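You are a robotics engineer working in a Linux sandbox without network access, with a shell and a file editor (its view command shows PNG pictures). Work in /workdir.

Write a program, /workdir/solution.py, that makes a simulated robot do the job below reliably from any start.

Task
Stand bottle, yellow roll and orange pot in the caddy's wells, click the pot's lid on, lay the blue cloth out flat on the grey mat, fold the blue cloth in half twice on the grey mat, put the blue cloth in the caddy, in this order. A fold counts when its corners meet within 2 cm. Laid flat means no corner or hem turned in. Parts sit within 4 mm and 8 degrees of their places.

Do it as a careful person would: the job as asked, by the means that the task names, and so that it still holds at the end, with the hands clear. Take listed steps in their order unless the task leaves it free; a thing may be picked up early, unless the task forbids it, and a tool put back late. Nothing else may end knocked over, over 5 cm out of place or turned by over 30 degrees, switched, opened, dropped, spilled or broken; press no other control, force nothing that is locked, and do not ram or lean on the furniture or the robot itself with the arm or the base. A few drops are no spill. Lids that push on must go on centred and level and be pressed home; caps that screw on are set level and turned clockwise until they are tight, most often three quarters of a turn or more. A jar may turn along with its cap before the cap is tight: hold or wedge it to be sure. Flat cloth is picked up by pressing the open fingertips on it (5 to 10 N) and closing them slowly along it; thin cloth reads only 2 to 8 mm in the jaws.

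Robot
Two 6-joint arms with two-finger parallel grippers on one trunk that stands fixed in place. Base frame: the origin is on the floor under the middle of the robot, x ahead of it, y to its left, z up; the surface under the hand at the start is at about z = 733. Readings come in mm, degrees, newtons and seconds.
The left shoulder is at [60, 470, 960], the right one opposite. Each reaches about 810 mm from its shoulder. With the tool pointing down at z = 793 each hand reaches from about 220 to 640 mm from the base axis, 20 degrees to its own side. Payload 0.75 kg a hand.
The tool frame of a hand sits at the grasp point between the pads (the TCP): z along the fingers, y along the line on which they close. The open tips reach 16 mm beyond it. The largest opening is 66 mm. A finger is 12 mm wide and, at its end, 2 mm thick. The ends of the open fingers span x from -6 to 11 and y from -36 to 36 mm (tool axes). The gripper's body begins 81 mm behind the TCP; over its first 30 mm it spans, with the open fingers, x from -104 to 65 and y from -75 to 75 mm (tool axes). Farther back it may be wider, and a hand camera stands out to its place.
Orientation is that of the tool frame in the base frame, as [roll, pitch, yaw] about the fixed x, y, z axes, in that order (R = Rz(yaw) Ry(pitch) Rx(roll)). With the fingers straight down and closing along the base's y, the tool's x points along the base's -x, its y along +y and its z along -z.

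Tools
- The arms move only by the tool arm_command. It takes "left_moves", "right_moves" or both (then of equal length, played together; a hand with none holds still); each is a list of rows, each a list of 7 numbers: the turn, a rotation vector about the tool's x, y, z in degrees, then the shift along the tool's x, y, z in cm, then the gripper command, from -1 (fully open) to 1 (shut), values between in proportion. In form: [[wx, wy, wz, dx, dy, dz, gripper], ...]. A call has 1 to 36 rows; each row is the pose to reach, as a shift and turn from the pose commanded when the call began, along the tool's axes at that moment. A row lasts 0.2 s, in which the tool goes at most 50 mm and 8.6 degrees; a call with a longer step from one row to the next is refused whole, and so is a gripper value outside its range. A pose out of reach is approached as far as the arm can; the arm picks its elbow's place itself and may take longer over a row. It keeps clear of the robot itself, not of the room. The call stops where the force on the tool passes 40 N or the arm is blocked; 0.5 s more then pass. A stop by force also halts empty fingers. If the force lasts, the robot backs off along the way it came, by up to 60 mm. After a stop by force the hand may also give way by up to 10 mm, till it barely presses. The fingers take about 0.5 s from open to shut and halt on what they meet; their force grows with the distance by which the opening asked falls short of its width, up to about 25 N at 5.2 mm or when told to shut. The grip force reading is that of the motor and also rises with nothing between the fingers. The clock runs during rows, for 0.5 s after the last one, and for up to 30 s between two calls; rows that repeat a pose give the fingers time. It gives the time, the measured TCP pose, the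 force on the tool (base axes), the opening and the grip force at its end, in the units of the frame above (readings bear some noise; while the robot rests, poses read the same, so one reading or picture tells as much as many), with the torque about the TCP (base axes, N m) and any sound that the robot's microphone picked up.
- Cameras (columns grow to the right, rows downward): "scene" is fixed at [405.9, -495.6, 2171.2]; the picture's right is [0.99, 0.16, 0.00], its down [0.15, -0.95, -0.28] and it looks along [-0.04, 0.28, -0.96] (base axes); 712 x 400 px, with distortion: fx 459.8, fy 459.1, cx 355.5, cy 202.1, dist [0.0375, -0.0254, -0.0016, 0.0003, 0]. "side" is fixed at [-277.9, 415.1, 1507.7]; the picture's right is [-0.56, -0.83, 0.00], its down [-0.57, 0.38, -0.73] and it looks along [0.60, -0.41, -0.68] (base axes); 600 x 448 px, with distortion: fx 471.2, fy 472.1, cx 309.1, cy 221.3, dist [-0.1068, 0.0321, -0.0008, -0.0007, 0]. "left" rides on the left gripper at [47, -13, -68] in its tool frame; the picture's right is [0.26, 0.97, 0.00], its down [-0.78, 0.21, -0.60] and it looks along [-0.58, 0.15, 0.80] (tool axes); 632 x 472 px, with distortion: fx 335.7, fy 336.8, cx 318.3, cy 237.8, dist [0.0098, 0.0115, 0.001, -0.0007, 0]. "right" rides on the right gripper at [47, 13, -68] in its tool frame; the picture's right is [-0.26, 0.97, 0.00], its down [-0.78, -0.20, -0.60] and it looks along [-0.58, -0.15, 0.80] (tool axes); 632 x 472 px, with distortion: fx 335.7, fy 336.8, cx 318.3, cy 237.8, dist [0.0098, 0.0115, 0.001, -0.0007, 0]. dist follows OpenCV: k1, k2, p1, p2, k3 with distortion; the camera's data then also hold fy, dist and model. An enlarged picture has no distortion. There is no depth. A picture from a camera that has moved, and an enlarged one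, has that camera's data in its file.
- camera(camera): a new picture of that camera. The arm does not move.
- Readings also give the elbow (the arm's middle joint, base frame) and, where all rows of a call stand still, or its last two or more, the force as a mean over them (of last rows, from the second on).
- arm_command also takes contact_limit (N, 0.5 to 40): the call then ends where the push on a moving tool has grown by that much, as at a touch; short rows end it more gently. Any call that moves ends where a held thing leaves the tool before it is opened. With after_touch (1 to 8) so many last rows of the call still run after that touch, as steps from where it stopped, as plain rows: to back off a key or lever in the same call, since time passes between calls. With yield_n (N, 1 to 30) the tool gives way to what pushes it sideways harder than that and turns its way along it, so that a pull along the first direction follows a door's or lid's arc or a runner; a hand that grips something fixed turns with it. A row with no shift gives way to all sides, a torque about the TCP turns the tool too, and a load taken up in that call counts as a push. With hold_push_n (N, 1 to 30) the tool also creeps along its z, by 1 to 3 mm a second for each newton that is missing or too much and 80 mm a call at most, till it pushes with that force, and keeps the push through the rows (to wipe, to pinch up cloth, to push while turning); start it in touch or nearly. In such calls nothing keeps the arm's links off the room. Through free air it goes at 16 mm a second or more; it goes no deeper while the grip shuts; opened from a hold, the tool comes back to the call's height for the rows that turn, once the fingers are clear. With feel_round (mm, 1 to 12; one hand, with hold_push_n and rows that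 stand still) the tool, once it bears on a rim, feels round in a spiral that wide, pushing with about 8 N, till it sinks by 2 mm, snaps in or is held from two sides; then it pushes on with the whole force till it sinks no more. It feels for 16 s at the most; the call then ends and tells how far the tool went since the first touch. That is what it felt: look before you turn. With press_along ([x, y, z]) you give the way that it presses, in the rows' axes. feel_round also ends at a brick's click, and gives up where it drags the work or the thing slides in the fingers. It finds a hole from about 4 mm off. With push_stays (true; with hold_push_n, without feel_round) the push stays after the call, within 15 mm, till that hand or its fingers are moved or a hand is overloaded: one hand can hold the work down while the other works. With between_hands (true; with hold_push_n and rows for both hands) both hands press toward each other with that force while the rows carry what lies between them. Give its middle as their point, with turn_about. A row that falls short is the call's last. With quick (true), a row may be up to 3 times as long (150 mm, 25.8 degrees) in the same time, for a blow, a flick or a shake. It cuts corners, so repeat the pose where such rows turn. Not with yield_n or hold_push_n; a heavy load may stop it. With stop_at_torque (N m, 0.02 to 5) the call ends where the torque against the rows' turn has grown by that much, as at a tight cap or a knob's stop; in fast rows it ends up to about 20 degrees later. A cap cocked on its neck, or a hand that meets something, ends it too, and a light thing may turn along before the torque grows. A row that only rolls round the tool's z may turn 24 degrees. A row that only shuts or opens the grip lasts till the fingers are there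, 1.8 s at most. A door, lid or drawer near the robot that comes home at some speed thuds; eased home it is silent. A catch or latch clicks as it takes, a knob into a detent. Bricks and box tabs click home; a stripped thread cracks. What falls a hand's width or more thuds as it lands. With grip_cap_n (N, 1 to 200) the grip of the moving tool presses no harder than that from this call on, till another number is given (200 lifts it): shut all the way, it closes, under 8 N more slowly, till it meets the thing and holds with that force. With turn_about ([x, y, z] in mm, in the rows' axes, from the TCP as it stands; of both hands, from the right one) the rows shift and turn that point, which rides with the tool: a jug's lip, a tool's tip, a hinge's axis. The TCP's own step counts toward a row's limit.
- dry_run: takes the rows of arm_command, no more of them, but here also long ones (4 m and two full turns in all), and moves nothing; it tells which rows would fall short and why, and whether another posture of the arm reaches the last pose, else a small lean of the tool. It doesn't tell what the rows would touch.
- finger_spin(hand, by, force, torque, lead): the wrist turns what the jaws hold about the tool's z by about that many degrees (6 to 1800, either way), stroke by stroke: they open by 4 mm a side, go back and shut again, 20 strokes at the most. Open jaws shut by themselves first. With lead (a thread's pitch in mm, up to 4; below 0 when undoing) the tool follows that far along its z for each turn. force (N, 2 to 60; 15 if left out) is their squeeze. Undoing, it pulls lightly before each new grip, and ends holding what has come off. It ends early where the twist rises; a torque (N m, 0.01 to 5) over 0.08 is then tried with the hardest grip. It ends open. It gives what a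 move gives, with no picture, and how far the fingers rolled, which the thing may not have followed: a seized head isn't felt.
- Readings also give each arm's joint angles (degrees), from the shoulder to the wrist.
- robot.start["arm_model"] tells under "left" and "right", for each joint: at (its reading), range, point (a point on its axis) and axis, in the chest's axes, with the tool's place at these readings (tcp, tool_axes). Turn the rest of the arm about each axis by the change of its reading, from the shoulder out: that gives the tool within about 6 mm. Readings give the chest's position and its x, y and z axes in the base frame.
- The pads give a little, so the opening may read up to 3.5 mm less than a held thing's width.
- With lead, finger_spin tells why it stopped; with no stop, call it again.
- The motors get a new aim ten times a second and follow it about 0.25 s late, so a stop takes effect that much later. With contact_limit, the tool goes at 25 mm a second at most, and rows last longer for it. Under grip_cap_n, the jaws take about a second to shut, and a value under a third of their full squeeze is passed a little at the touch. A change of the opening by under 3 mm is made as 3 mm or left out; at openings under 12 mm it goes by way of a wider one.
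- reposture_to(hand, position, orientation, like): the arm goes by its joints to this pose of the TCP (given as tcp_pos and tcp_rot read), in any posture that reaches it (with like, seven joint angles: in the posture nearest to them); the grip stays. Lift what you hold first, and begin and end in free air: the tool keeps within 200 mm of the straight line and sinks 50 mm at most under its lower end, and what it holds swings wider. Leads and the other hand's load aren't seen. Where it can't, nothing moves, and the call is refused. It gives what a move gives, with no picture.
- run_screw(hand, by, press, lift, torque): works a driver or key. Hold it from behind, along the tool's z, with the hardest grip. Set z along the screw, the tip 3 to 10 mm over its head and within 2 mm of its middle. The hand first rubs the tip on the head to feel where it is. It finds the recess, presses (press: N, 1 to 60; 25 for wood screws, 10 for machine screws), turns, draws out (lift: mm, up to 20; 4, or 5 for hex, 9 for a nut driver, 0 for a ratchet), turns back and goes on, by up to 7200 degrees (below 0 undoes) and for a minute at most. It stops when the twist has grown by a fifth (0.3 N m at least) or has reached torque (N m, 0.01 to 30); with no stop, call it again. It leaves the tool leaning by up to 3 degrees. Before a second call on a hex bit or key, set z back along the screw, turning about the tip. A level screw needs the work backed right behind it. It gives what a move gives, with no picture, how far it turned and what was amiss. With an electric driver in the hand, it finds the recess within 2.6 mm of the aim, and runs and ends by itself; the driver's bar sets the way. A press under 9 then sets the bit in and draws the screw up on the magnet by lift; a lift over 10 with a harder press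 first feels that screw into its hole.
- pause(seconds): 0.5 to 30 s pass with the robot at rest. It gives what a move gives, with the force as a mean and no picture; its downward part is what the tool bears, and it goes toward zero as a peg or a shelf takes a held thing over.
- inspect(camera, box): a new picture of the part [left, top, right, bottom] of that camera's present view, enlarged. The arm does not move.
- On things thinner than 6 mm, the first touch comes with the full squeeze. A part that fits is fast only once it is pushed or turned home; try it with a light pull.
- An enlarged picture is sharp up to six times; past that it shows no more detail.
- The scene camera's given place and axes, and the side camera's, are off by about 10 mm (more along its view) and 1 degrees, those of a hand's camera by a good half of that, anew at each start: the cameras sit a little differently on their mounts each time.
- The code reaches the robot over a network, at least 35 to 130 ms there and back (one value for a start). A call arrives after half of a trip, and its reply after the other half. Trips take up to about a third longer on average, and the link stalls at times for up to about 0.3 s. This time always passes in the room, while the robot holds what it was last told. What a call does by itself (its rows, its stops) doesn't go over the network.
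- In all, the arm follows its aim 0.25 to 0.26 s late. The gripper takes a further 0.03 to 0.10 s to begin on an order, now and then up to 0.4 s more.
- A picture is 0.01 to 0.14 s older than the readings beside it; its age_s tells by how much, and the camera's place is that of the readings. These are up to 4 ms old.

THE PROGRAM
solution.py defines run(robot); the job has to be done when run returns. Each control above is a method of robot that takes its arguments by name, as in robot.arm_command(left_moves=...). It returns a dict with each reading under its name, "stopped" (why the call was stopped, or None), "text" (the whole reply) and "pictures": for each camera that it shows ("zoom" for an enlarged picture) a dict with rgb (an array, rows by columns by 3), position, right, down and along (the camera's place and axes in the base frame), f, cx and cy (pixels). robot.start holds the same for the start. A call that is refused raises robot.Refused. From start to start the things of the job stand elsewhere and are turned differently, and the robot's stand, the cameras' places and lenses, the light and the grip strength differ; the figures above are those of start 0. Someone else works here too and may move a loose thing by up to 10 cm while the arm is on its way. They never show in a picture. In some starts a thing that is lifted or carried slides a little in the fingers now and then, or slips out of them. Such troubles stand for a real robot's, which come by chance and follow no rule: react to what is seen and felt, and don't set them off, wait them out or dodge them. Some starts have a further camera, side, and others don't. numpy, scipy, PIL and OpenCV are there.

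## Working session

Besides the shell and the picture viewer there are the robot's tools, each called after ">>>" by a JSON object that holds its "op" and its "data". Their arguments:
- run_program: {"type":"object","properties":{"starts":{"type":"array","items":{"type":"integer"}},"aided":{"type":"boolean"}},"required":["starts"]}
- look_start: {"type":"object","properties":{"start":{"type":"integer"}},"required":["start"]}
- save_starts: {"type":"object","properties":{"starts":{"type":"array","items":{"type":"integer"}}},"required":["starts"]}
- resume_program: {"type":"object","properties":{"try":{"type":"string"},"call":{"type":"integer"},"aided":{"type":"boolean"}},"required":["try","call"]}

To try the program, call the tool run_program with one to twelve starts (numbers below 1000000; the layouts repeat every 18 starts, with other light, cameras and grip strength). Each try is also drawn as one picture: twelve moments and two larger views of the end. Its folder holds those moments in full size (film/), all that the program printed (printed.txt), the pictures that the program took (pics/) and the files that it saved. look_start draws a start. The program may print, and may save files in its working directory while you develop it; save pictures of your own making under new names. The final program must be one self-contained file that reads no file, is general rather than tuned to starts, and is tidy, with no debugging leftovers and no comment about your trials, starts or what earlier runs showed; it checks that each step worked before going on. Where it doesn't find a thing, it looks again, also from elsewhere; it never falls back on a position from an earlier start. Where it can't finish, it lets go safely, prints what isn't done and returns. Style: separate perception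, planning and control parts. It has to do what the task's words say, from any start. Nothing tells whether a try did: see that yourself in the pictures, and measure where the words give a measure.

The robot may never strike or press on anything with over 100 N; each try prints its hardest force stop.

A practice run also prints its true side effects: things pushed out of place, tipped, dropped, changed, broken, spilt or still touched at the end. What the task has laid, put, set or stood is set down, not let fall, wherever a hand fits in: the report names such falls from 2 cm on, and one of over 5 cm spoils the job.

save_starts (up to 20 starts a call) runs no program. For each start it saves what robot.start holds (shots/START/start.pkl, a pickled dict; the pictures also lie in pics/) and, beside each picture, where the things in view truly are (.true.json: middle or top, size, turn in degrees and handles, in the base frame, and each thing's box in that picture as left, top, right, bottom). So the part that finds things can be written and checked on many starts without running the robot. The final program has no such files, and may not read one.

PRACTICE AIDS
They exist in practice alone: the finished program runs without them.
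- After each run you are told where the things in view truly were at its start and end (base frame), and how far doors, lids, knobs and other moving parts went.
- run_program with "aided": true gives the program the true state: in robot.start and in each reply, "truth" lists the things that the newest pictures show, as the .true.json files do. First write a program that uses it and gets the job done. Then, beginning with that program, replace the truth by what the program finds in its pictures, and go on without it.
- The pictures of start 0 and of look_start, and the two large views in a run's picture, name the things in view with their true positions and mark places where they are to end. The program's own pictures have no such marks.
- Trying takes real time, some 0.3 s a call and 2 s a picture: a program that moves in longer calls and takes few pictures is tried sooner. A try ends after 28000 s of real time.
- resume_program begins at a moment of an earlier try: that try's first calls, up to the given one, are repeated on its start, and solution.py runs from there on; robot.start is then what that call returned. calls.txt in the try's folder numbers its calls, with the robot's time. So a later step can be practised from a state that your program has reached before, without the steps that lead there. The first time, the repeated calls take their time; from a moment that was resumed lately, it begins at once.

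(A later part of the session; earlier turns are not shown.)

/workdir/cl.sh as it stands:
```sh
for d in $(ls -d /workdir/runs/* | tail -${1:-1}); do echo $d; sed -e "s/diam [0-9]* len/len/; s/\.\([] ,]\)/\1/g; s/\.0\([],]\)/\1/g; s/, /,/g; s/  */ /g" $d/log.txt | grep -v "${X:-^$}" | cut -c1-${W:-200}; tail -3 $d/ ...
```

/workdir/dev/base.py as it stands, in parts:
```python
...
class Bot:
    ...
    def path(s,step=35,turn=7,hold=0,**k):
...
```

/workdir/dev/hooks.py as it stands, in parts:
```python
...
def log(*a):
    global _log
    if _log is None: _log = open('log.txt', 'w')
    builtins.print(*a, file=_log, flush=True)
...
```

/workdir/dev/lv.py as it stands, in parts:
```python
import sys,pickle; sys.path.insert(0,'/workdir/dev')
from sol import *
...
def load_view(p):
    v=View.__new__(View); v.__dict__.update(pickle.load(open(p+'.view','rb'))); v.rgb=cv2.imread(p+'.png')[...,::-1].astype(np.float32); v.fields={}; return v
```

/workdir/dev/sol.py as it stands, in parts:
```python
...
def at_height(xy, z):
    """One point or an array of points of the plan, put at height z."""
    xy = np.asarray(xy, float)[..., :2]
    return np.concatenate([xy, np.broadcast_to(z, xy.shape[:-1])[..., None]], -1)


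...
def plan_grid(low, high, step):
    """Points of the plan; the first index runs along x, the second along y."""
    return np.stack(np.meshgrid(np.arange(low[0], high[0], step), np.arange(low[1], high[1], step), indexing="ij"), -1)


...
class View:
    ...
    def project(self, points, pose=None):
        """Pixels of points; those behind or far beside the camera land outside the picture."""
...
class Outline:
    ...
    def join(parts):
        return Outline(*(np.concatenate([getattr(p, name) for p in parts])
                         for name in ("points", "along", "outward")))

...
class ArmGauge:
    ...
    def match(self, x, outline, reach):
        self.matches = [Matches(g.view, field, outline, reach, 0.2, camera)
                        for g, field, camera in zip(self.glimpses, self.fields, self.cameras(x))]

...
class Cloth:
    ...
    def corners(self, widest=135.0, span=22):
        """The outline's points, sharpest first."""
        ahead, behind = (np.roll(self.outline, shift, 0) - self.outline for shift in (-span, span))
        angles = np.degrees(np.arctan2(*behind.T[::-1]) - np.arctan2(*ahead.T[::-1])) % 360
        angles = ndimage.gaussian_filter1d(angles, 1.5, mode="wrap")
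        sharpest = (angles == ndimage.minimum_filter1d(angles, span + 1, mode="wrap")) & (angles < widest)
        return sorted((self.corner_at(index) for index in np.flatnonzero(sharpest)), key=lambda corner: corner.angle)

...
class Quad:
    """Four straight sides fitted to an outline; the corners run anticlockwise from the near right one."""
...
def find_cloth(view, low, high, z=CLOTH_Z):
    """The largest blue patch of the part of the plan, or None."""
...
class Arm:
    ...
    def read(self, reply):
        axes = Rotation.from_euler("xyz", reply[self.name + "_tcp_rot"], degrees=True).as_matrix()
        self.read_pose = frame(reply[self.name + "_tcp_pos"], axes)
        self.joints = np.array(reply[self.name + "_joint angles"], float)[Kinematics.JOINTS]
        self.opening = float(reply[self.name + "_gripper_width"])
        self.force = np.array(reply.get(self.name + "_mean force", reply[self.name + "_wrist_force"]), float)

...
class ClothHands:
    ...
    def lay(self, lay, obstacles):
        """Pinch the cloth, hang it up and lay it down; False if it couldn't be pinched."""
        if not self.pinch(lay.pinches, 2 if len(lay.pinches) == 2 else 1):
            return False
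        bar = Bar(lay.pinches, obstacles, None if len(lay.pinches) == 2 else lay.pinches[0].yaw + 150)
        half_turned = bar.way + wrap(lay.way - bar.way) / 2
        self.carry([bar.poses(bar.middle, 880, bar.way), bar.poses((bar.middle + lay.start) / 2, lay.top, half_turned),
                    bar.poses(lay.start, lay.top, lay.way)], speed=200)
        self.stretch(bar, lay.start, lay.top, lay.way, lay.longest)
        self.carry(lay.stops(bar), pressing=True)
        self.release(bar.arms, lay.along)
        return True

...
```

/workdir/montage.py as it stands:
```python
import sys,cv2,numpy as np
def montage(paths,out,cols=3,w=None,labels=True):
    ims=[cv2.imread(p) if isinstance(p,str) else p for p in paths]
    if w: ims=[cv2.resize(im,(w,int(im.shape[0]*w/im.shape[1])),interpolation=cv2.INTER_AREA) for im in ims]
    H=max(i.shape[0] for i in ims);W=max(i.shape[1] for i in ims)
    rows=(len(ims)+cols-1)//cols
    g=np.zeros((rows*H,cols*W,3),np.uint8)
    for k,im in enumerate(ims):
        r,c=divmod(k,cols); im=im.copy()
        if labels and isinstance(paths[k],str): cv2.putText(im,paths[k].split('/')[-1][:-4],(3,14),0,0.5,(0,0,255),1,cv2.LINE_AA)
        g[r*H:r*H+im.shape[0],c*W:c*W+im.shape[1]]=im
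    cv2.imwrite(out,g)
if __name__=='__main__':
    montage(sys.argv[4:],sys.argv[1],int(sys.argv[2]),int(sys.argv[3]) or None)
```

```bash
cd /workdir; cat > sp.sh <<'E'
# compact spreading log of one run: sp.sh dir [from] [to]
python3 - "$@" <<'P'
import sys,re
L=open(sys.argv[1]+'/log.txt').read().splitlines(); out=[]; 
for l in L:
    l=re.sub(r'\s+',' ',l.strip()); l=re.sub(r'\.([ \],])',r'\1',l)
    if l.startswith('LOOK'):
        m=re.match(r'LOOK (\d+) (\S+) spread (\S+) diam (\d+)(.*)',l)
        if not m: out.append(l); continue
        t=m.group(5); t=re.sub(r' \[\[.*','',t); t=re.sub(r'(\d)\.\d',r'\1',t).replace('[ ','[').replace('blunt ','b').replace('skew ','sk').replace('wav ','w').replace('len ','')
        out.append('%s %s/%s%s'%(m.group(1),m.group(2),m.group(3),t or ' d'+m.group(4)))
    elif out and l.startswith('.plan'): out[-1]+=' >'+l.split()[1][:4]+('' if 'side' not in l else '+' if '[1' in l or '[ 1' in l else '-')
    elif out and l.startswith('._pinch'): out[-1]+=' ('+','.join(m[0]+m[1] for m in re.findall(r'([lr])\d y\S+ l\S+ -> (\S+)',l))+')'
    elif out and l.startswith('.stretch'): out[-1]+=' s'+l.split()[1]
    elif out and 'LOST' in l: out[-1]+=' LOST'
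    elif out and 'text' in l: out[-1]+=' T'
a=int(sys.argv[2]) if len(sys.argv)>2 else 0; b=int(sys.argv[3]) if len(sys.argv)>3 else 9999
print('\n'.join(o for o in out if a<=int(o.split()[0] if o[0].isdigit() else o.split()[1])<=b))
P
E
bash sp.sh runs/071_start19; echo; bash sp.sh runs/071_start23
```

```text
372 0.26/0.24 d256 >tip (l2.3)
390 0.38/0.36 d344 >tip (l2.3)
407 0.34/0.32 d346 >tip (l2.3)
424 0.35/0.33 d338 >tip (l2.3)
440 0.43/0.41 d391 >diag T T (l2.8,r2.1) s376
464 0.5/0.48 d410 >side+ (l3.5,r3.2) s238
485 0.37/0.35 d372 >diag (l2.5,r2.1) s378
510 0.48/0.45 d400 >side+ (l1.8,r2.8) s217
527 0.6/0.58 d340 >tip (l3.9)
545 0.54/0.53 d345 >tip (l1.6)
560 0.43/0.41 d302 >tip (l0.0)
575 0.43/0.42 d311 >tip (l1.8)
590 0.5/0.49 d341 >tip (l2.3)
606 0.51/0.49 d343 >tip (l2.1)
621 0.38/0.38 d318 >tip (l3.0)
635 0.43/0.42 d326 >tip T (l2.1)
654 0.35/0.34 d308 >tip (l1.8)
669 0.54/0.53 d331 >tip (l2.3)
687 0.47/0.46 d292 >tip (l2.3)
702 0.27/0.25 d286 >tip (l2.3)
718 0.37/0.35 d377 >diag (l2.3,r2.3) s376
742 0.49/0.47 d408 >side+ (l2.8,r3.0) s231
760 0.37/0.33 d375 >diag (l3.9,r2.3) s378
784 0.4/0.37 d407 >side+ (l2.1,r2.8) s236
809 0.69/0.68 d367 >side- T (l1.6,r0.0) T (r0.0)
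832 0.68/0.67 d362 >side- (l1.6,r1.6) s253
854 0.93/0.95 [278 283 287 292] sk5 b[5 -2 22 2] w6 c [-22 15] >side- (l1.8,r1.6)
870 0.96/0.97 [284 286 290 291] sk4 b[5 -2 23 3] w6 c [-17 16] >side+ (l1.6,r1.8)
888 0.96/0.97 [287 293 288 278] sk4 b[-3 12 3 15] w5 c [-15 17] >side- (l1.8,r1.8) s234
906 0.95/0.97 [284 296 293 281] sk3 b[-2 12 2 16] w3 c [-16 42] >side+ (l1.6,r2.1) s233

404 0.24/0.22 d252 >tip (l1.8)
421 0.34/0.32 d287 >tip (l2.5)
436 0.3/0.28 d247 >tip (l2.9)
451 0.32/0.29 d327 >tip (l2.2)
465 0.35/0.33 d322 >tip (l2.5)
479 0.29/0.28 d305 >tip (l2.5)
494 0.44/0.42 d390 >diag (l2.5,r2.2) s382
516 0.5/0.49 d411 >side+ (l0.0,r6.8) (l3.2) s260
546 0.41/0.39 d386 >diag (l2.2,r2.9) s379
565 0.32/0.30 d399 >side+ T (l2.9,r1.8) s227
590 0.3/0.28 d300 >tip (l2.9)
606 0.31/0.29 d392 >diag T (l2.9,r2.5) s378
625 0.51/0.49 d405 >side+ (l3.2,r2.9) s233
645 0.36/0.34 d356 >diag (l4.3,r2.9) s380
672 0.31/0.29 d405 >side+ (l2.2,r2.9) s221
693 0.43/0.42 d333 >tip (l2.9)
707 0.33/0.31 d261 >tip (l1.8)
721 0.42/0.41 d296 >tip (l1.8)
739 0.41/0.40 d325 >tip (l3.6)
755 0.44/0.44 d324 >tip (l0.0)
766 0.45/0.45 d333 >tip (l0.0)
778 0.46/0.46 d334 >tip (l2.2)
795 0.56/0.55 d388 >diag T (l2.2,r0.0) (r2.2) s381
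824 0.5/0.50 d389 >side+ (l0.0,r9.4) (l0.0)
844 0.5/0.50 d384 >side+ (l1.8,r2.5) s211
866 0.67/0.68 d351 >side- (l2.2,r1.8)
881 0.95/0.96 [288 292 289 283] sk2 b[2 4 7 9] w8 c [-14 21] >side- (l2.2,r1.4)
896 0.96/0.97 [283 293 290 292] sk2 b[-0 3 7 9] w8 c [-22 30] >side+ (l2.2,r1.4)
910 0.96/0.97 [281 285 296 291] sk3 b[5 1 13 4] w8 c [-23 22] >side- (l1.8,r1.8)
925 0.98/1.00 [297 296 299 290] sk1 b[3 3 14 3] w4 c [-19 17] >side+ (l1.8,r1.8)
```

```bash
cd /workdir; python3 montage.py pics/m.png 6 330 $(ls runs/071_start19/a_*.png)
```

```text
(no output)
```

View /workdir/pics/m.png

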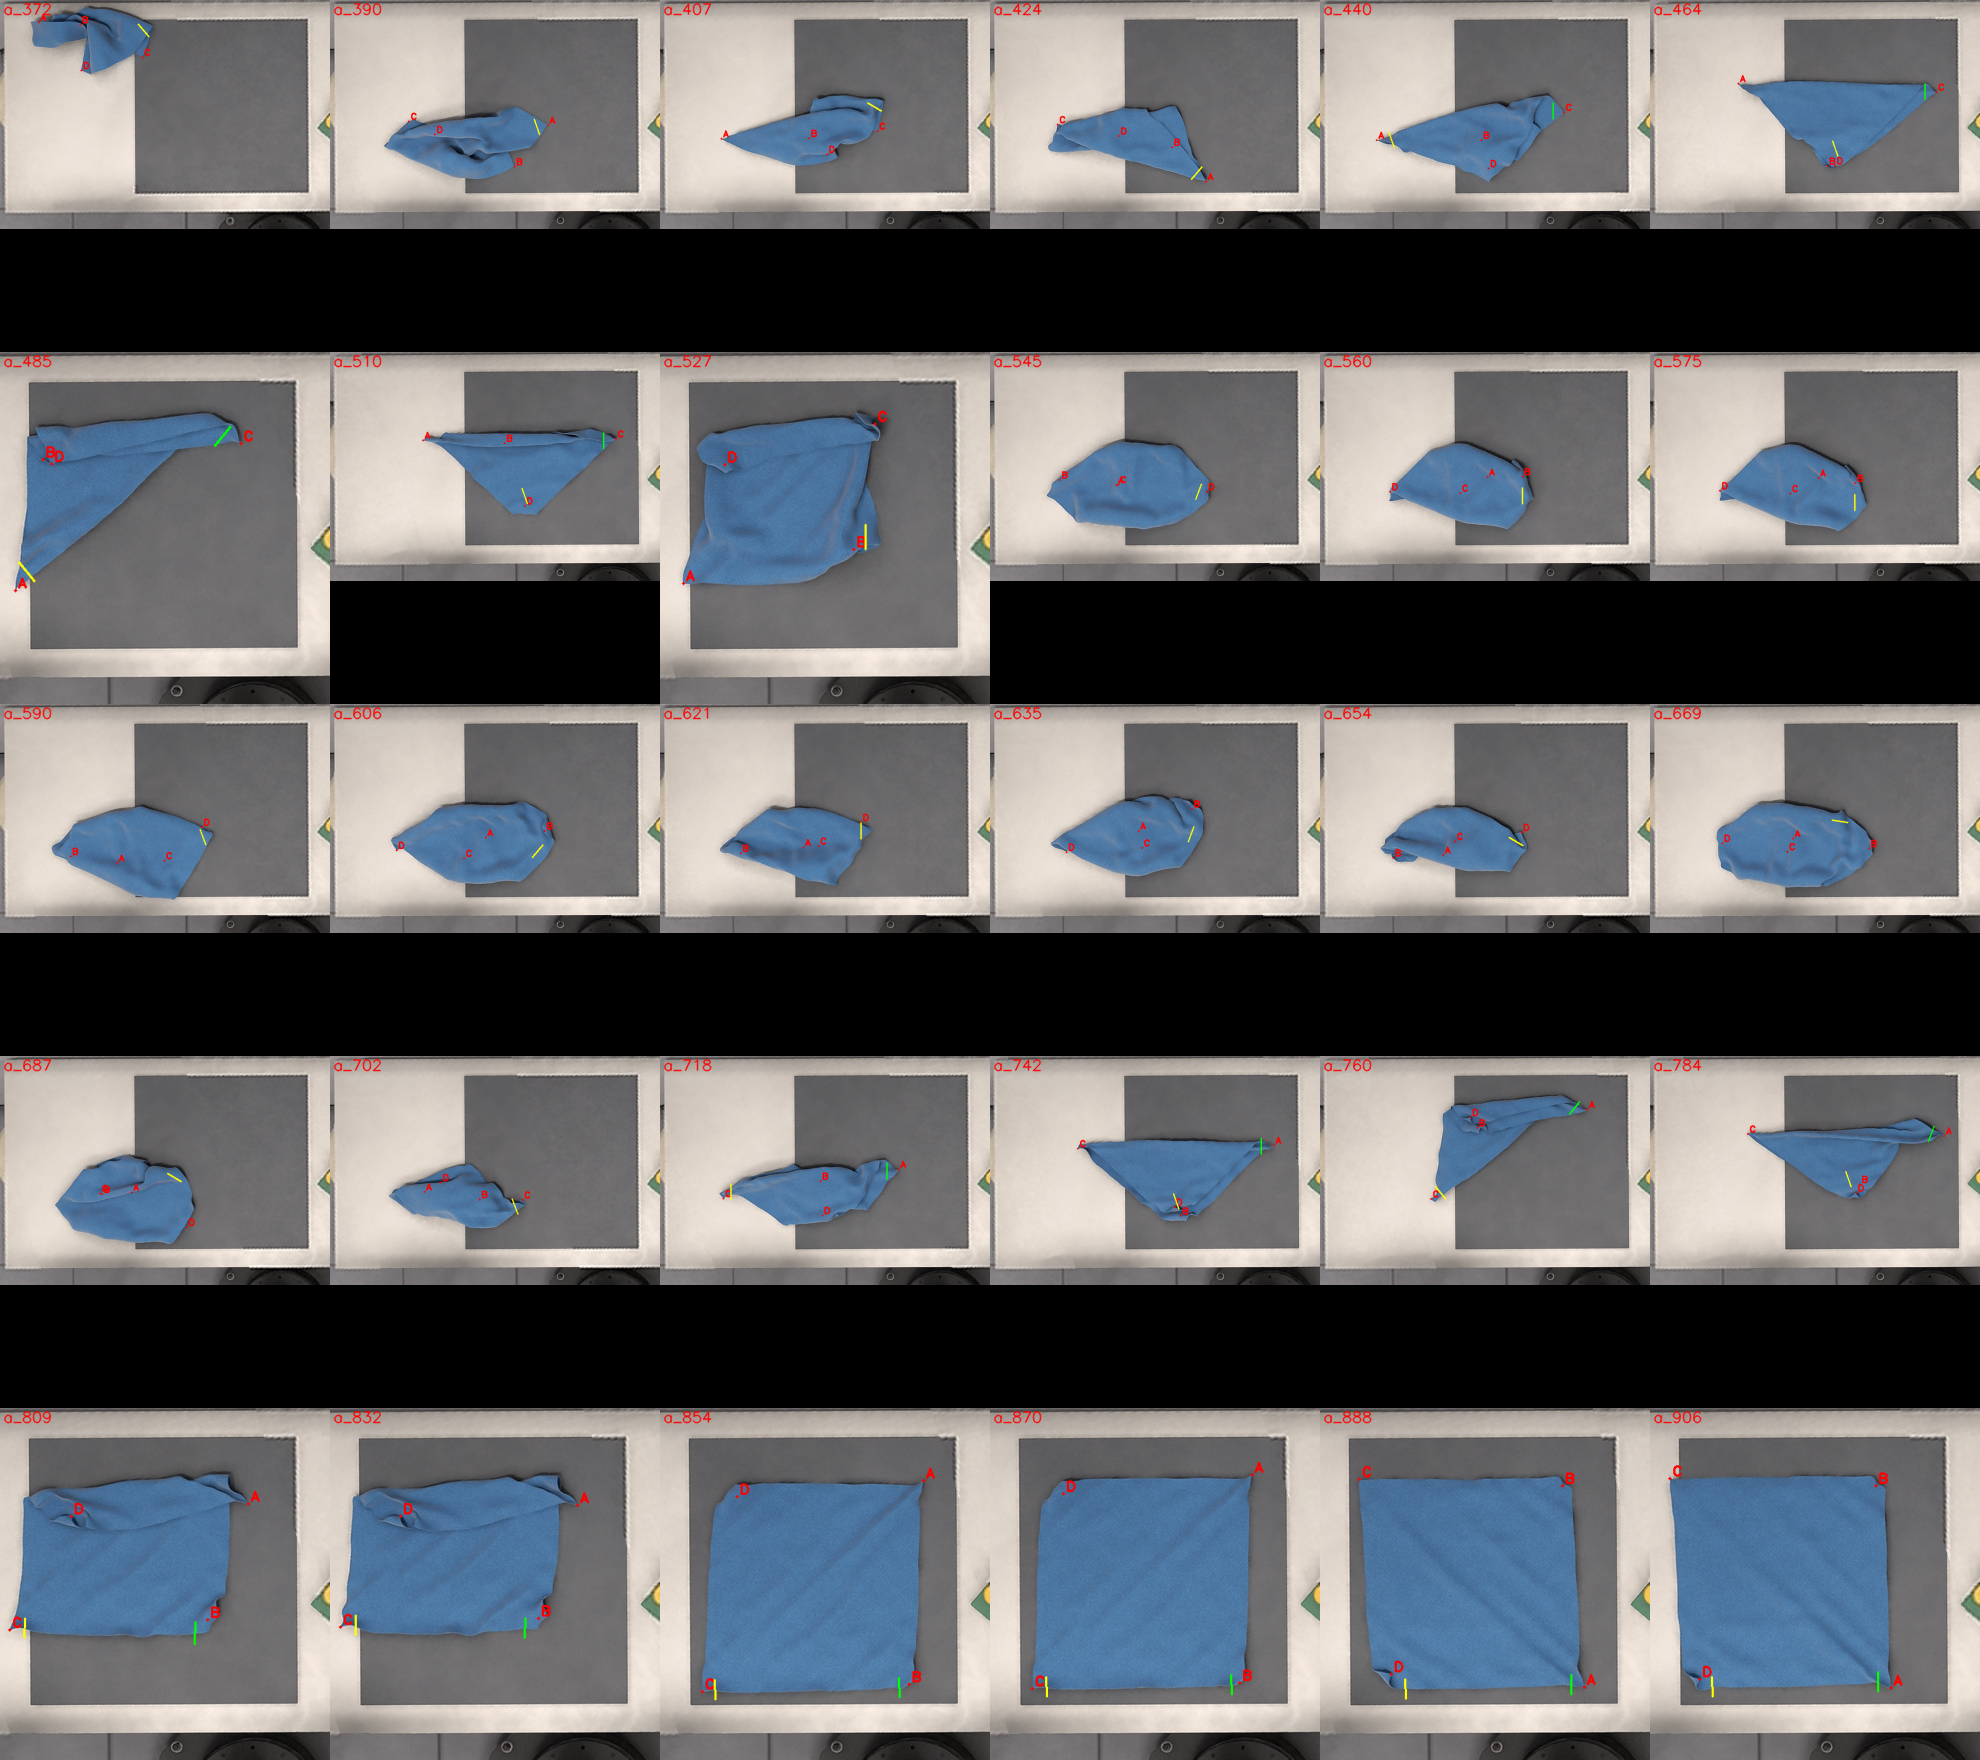

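```bash
cd /workdir; cat dev/lv.py | head -12; for s in 18 27 22; do echo == $s; bash sp.sh runs/071_start$s | grep -E " 0\.9|side" | grep -v "d[0-9]* >side" | tail -${N:-14} | cut -c1-110; done; cat > dev/zc.py <<'E'
import sys; sys.path.insert(0,'/workdir/dev')
from lv import *; from sol import *
# zc.py run:number:corner ...
tiles=[]
for a in sys.argv[1:]:
    r,n,k=a.split(':'); v=load_view(f'/workdir/runs/{r}/v_{n}'); c=find_cloth(v,np.array([205,-330.]),np.array([720,400.])); q=Quad(c).corners[int(k)]
    P=plan_grid(q-50,q+50,1/3); px=v.project(at_height(P,735)).astype(np.float32); im=cv2.remap(v.rgb,px[...,0],px[...,1],cv2.INTER_CUBIC)[::-1,::-1,::-1].clip(0,255).astype(np.uint8).copy(); cv2.putText(im,a[-11:],(3,14),0,.5,(0,0,255),1); tiles.append(im[:300,:300])
while len(tiles)%min(6,len(tiles)): tiles.append(tiles[0]*0)
n=min(6,len(tiles)); cv2.imwrite('/workdir/pics/m.png',np.vstack([np.hstack(tiles[i:i+n]) for i in range(0,len(tiles),n)]))
E
python3 dev/zc.py 071_start19:854:2 071_start19:888:3 071_start19:906:3 071_start19:888:1 071_start23:925:2 071_start23:910:2
```

```text
import sys,pickle; sys.path.insert(0,'/workdir/dev')
from sol import *
np.set_printoptions(precision=1,suppress=True,linewidth=170)
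def load_view(p):
    v=View.__new__(View); v.__dict__.update(pickle.load(open(p+'.view','rb'))); v.rgb=cv2.imread(p+'.png')[...,::-1].astype(np.float32); v.fields={}; return v
== 18
789 0.89/0.90 [284 285 271 291] sk5 b[5 7 47 2] w39 c [41 42] >side- (l1.9,r1.5) LOST LOST
806 0.96/0.97 [287 282 290 290] sk3 b[5 4 -0 2 ] w5 c [17 20] >side- T (l0.0,r1.9) (l1.5)
831 0.98/0.99 [288 283 287 293] sk2 b[2 2 -0 2] w5 c [17 19] >side+ (l1.9,r1.9)
846 0.97/0.98 [283 288 293 294] sk4 b[2 4 3 0] w6 c [18 11] (l1.9,r1.9)
1432 0.79/0.79 [243 295 223 281] sk6 b[5 2 2 0 ] w4 c [34 25] >side- (l1.9,r1.9) s248
1452 0.97/0.98 [290 286 289 291] sk1 b[2 4 -1 2] w5 c [20 13] (l1.9,r1.9)
1676 0.79/0.79 [257 281 219 284] sk11 b[-2 5 0 6] w5 c [-13 48] >side- (l2.2,r2.2) s257
1698 0.8/0.80 [254 287 223 279] sk11 b[-3 5 -1 -0] w4 c [-5 46] >side+ (l2.2,r2.6)
1959 0.95/0.95 [292 286 288 286] sk4 b[2 7 16 1] w4 c [22 15] >side- (l1.9,r1.9)
1977 0.95/0.96 [287 289 291 289] sk4 b[8 7 17 0] w2 c [14 13] >side+ (l1.9,r2.2)
1994 0.96/0.96 [289 282 283 289] sk4 b[2 11 1 16] w5 c [9 4] >side- (l1.9,r1.9)
2010 0.97/0.98 [292 292 291 288] sk3 b[2 11 1 2] w4 c [14 31] >side+ (l1.5,r1.5)
== 27
1059 0.91/0.93 [271 290 288 284] sk3 b[1 15 8 11] w7 c [4 27] >side- T (l0.0,r2.0) (l2.2)
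1080 0.95/0.97 [291 296 292 290] sk1 b[1 19 4 14] w4 c [-25 26] >side- (l1.8,r1.8)
1098 0.97/0.98 [290 296 293 291] sk1 b[4 17 4 7] w4 c [-23 34] >side+ (l1.8,r1.8)
1112 0.98/1.00 [296 292 291 295] sk1 b[13 3 3 3] w2 c [-24 20] >side- (l1.8,r2.4)
1129 0.97/0.99 [278 296 296 298] sk3 b[8 2 3 5 ] w3 c [-22 14] >side+ (l1.8,r1.8)
1145 0.97/0.99 [288 281 288 297] sk3 b[2 10 2 2] w6 c [-15 8] >side- (l1.8,r1.8)
1161 0.97/1.00 [293 290 292 296] sk1 b[4 11 2 1] w4 c [-15 24] >side+ (l1.8,r2.0)
1179 0.98/0.99 [294 288 288 297] sk3 b[8 5 2 4 ] w2 c [-22 17] >tip (l0.0)
1190 0.98/1.00 [288 293 293 296] sk1 b[5 5 2 3 ] w2 c [-22 11] (l1.8,r1.8)
1739 0.93/0.94 [277 279 288 292] sk7 b[10 -1 14 1] w4 c [-23 -2] >side- (l2.0,r2.2)
1753 0.93/0.95 [273 279 289 290] sk7 b[6 -0 14 4] w5 c [-26 8] >side+ (l2.2,r2.2)
1767 0.93/0.95 [283 277 279 284] sk3 b[-3 17 2 12] w5 c [-15 6] >side- (l1.8,r1.8)
1782 0.95/0.97 [287 290 290 288] sk3 b[0 17 1 12] w3 c [-23 31] >side+ (l1.8,r1.5)
1800 0.95/0.97 [286 279 291 295] sk4 b[17 1 10 3] w3 c [-23 21] >side- (l2.2,r2.2)
== 22
647 0.94/0.94 [285 285 272 285] sk3 b[24 2 1 0] w8 c [8 -34] >side- (l2.4,r2.6) s228
667 0.95/0.95 [287 287 271 286] sk3 b[8 1 0 1] w9 c [15 -13] >side+ (l2.4,r2.4) s246
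685 0.92/0.94 [288 285 271 290] sk4 b[3 11 -4 -1] w6 c [31 -12] >side- (l0.7,r1.0) (l1.7) LOST LOST
711 0.92/0.94 [277 297 290 278] sk4 b[4 14 0 1] w12 c [15 -20] >side+ (l1.7,r1.9) s245
729 0.95/0.96 [295 288 285 294] sk3 b[16 4 14 3] w12 c [14 -0] >side- (l2.4,r2.4)
745 0.95/0.95 [286 292 280 285] sk2 b[9 3 1 -1] w8 c [9 -12] >side+ (l2.2,r2.4)
763 0.92/0.93 [288 284 278 288] sk2 b[2 13 -4 16] w11 c [30 -13] >tip (l2.0) T
821 0.77/0.76 [255 295 214 289] sk10 b[29 20 10 3] w12 c [56 32] >side- (l2.4,r2.4)
839 0.95/0.96 [284 293 285 286] sk3 b[23 1 5 0] w10 c [4 -28] >side- (l2.0,r2.4)
857 0.91/0.92 [286 294 274 281] sk5 b[27 3 3 -2] w11 c [1 -21] >side+ (l2.2,r2.2) s271
879 0.93/0.94 [274 288 292 288] sk5 b[-1 28 -3 12] w12 c [37 -19] >side- (l2.0,r2.4)
897 0.94/0.96 [276 290 281 291] sk2 b[-0 27 -2 2] w6 c [12 -10] >side+ (l1.9,r2.6)
914 0.95/0.95 [278 284 290 295] sk2 b[31 2 3 1] w14 c [19 -11] >side- (l2.0,r2.6)
930 0.94/0.95 [283 297 290 285] sk3 b[29 7 3 0] w21 c [8 -29] >side+ (l2.0,r2.4) s258
```

View /workdir/pics/m.png

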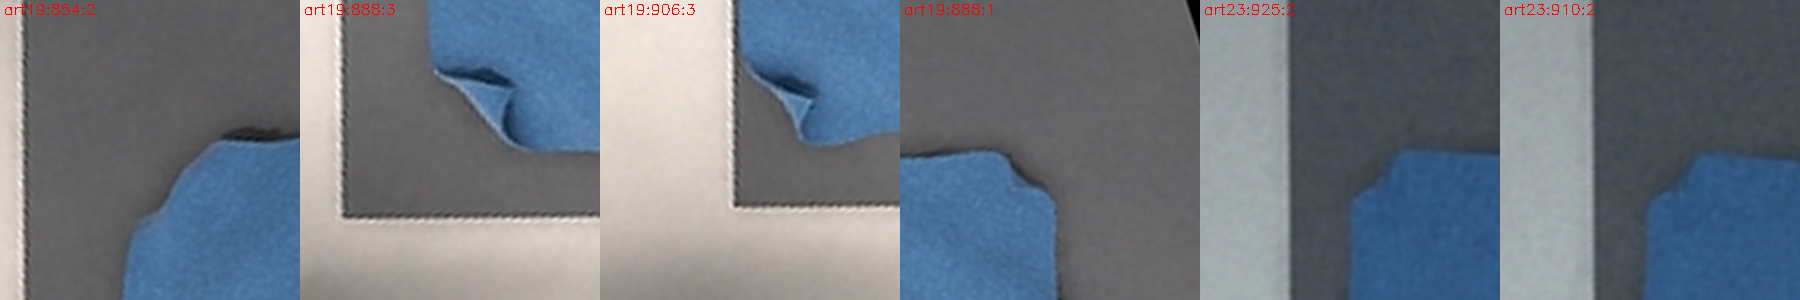

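```bash
cd /workdir && wc -l src/*.py && ls dev | head -100 && ls runs | tail -20
```

```text
    31 src/00_head.py
   208 src/10_geometry.py
   176 src/20_views.py
    49 src/22_colour.py
   170 src/25_calibration.py
   236 src/27_parts.py
   156 src/30_cloth_sight.py
   193 src/40_planning.py
   536 src/45_cloth_planning.py
   222 src/50_control.py
    62 src/60_setup.py
   329 src/70_parts.py
   232 src/80_cloth.py
    43 src/90_job.py
  2643 total
__pycache__
base.py
calib.py
calib2.py
cl.py
cl2.py
cl3.py
cl4.py
cw.py
drift.py
drift2.py
ds.pkl
ds.py
e1.py
e10.py
e11.py
e12.py
e2.py
e20.py
e21.py
e22.py
e23.py
e24.py
e25.py
e26.py
e3.py
e30.py
e31.py
e32.py
e33.py
e34.count
e34.py
e35.count
e35.py
e36.count
e36.py
e37.count
e37.py
e38.count
e38.py
e39.count
e39.py
e4.py
e40.count
e40.py
e41.py
e42.py
e43.py
e44.count
e44.py
e45.count
e45.py
e46.count
e46.py
e47.py
e48.count
e48.py
e49.count
e49.py
e5.py
e6.py
e7.py
e8.py
e9.py
fingers.py
full.py
fw.py
hooks.py
hv.py
layouts.py
lv.py
meas.py
sol.py
stiff.py
t1.py
t10.py
t11.py
t2.py
t3.py
t30.py
t31.py
t32.py
t33.py
t4.py
t40.py
t41.py
t42.py
t43.py
t5.py
t6.py
t7.py
t8.py
t9.py
util.py
v45.py
v46.py
zc.py
059_start2
060_start2
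061_start2
062_start2
063_start2
064_start2
065_start2
066_start2
067_start2
068_start2
069_start2
070_start2
071_start18
071_start19
071_start22
071_start23
071_start24
071_start27
071_start31
071_start34
```

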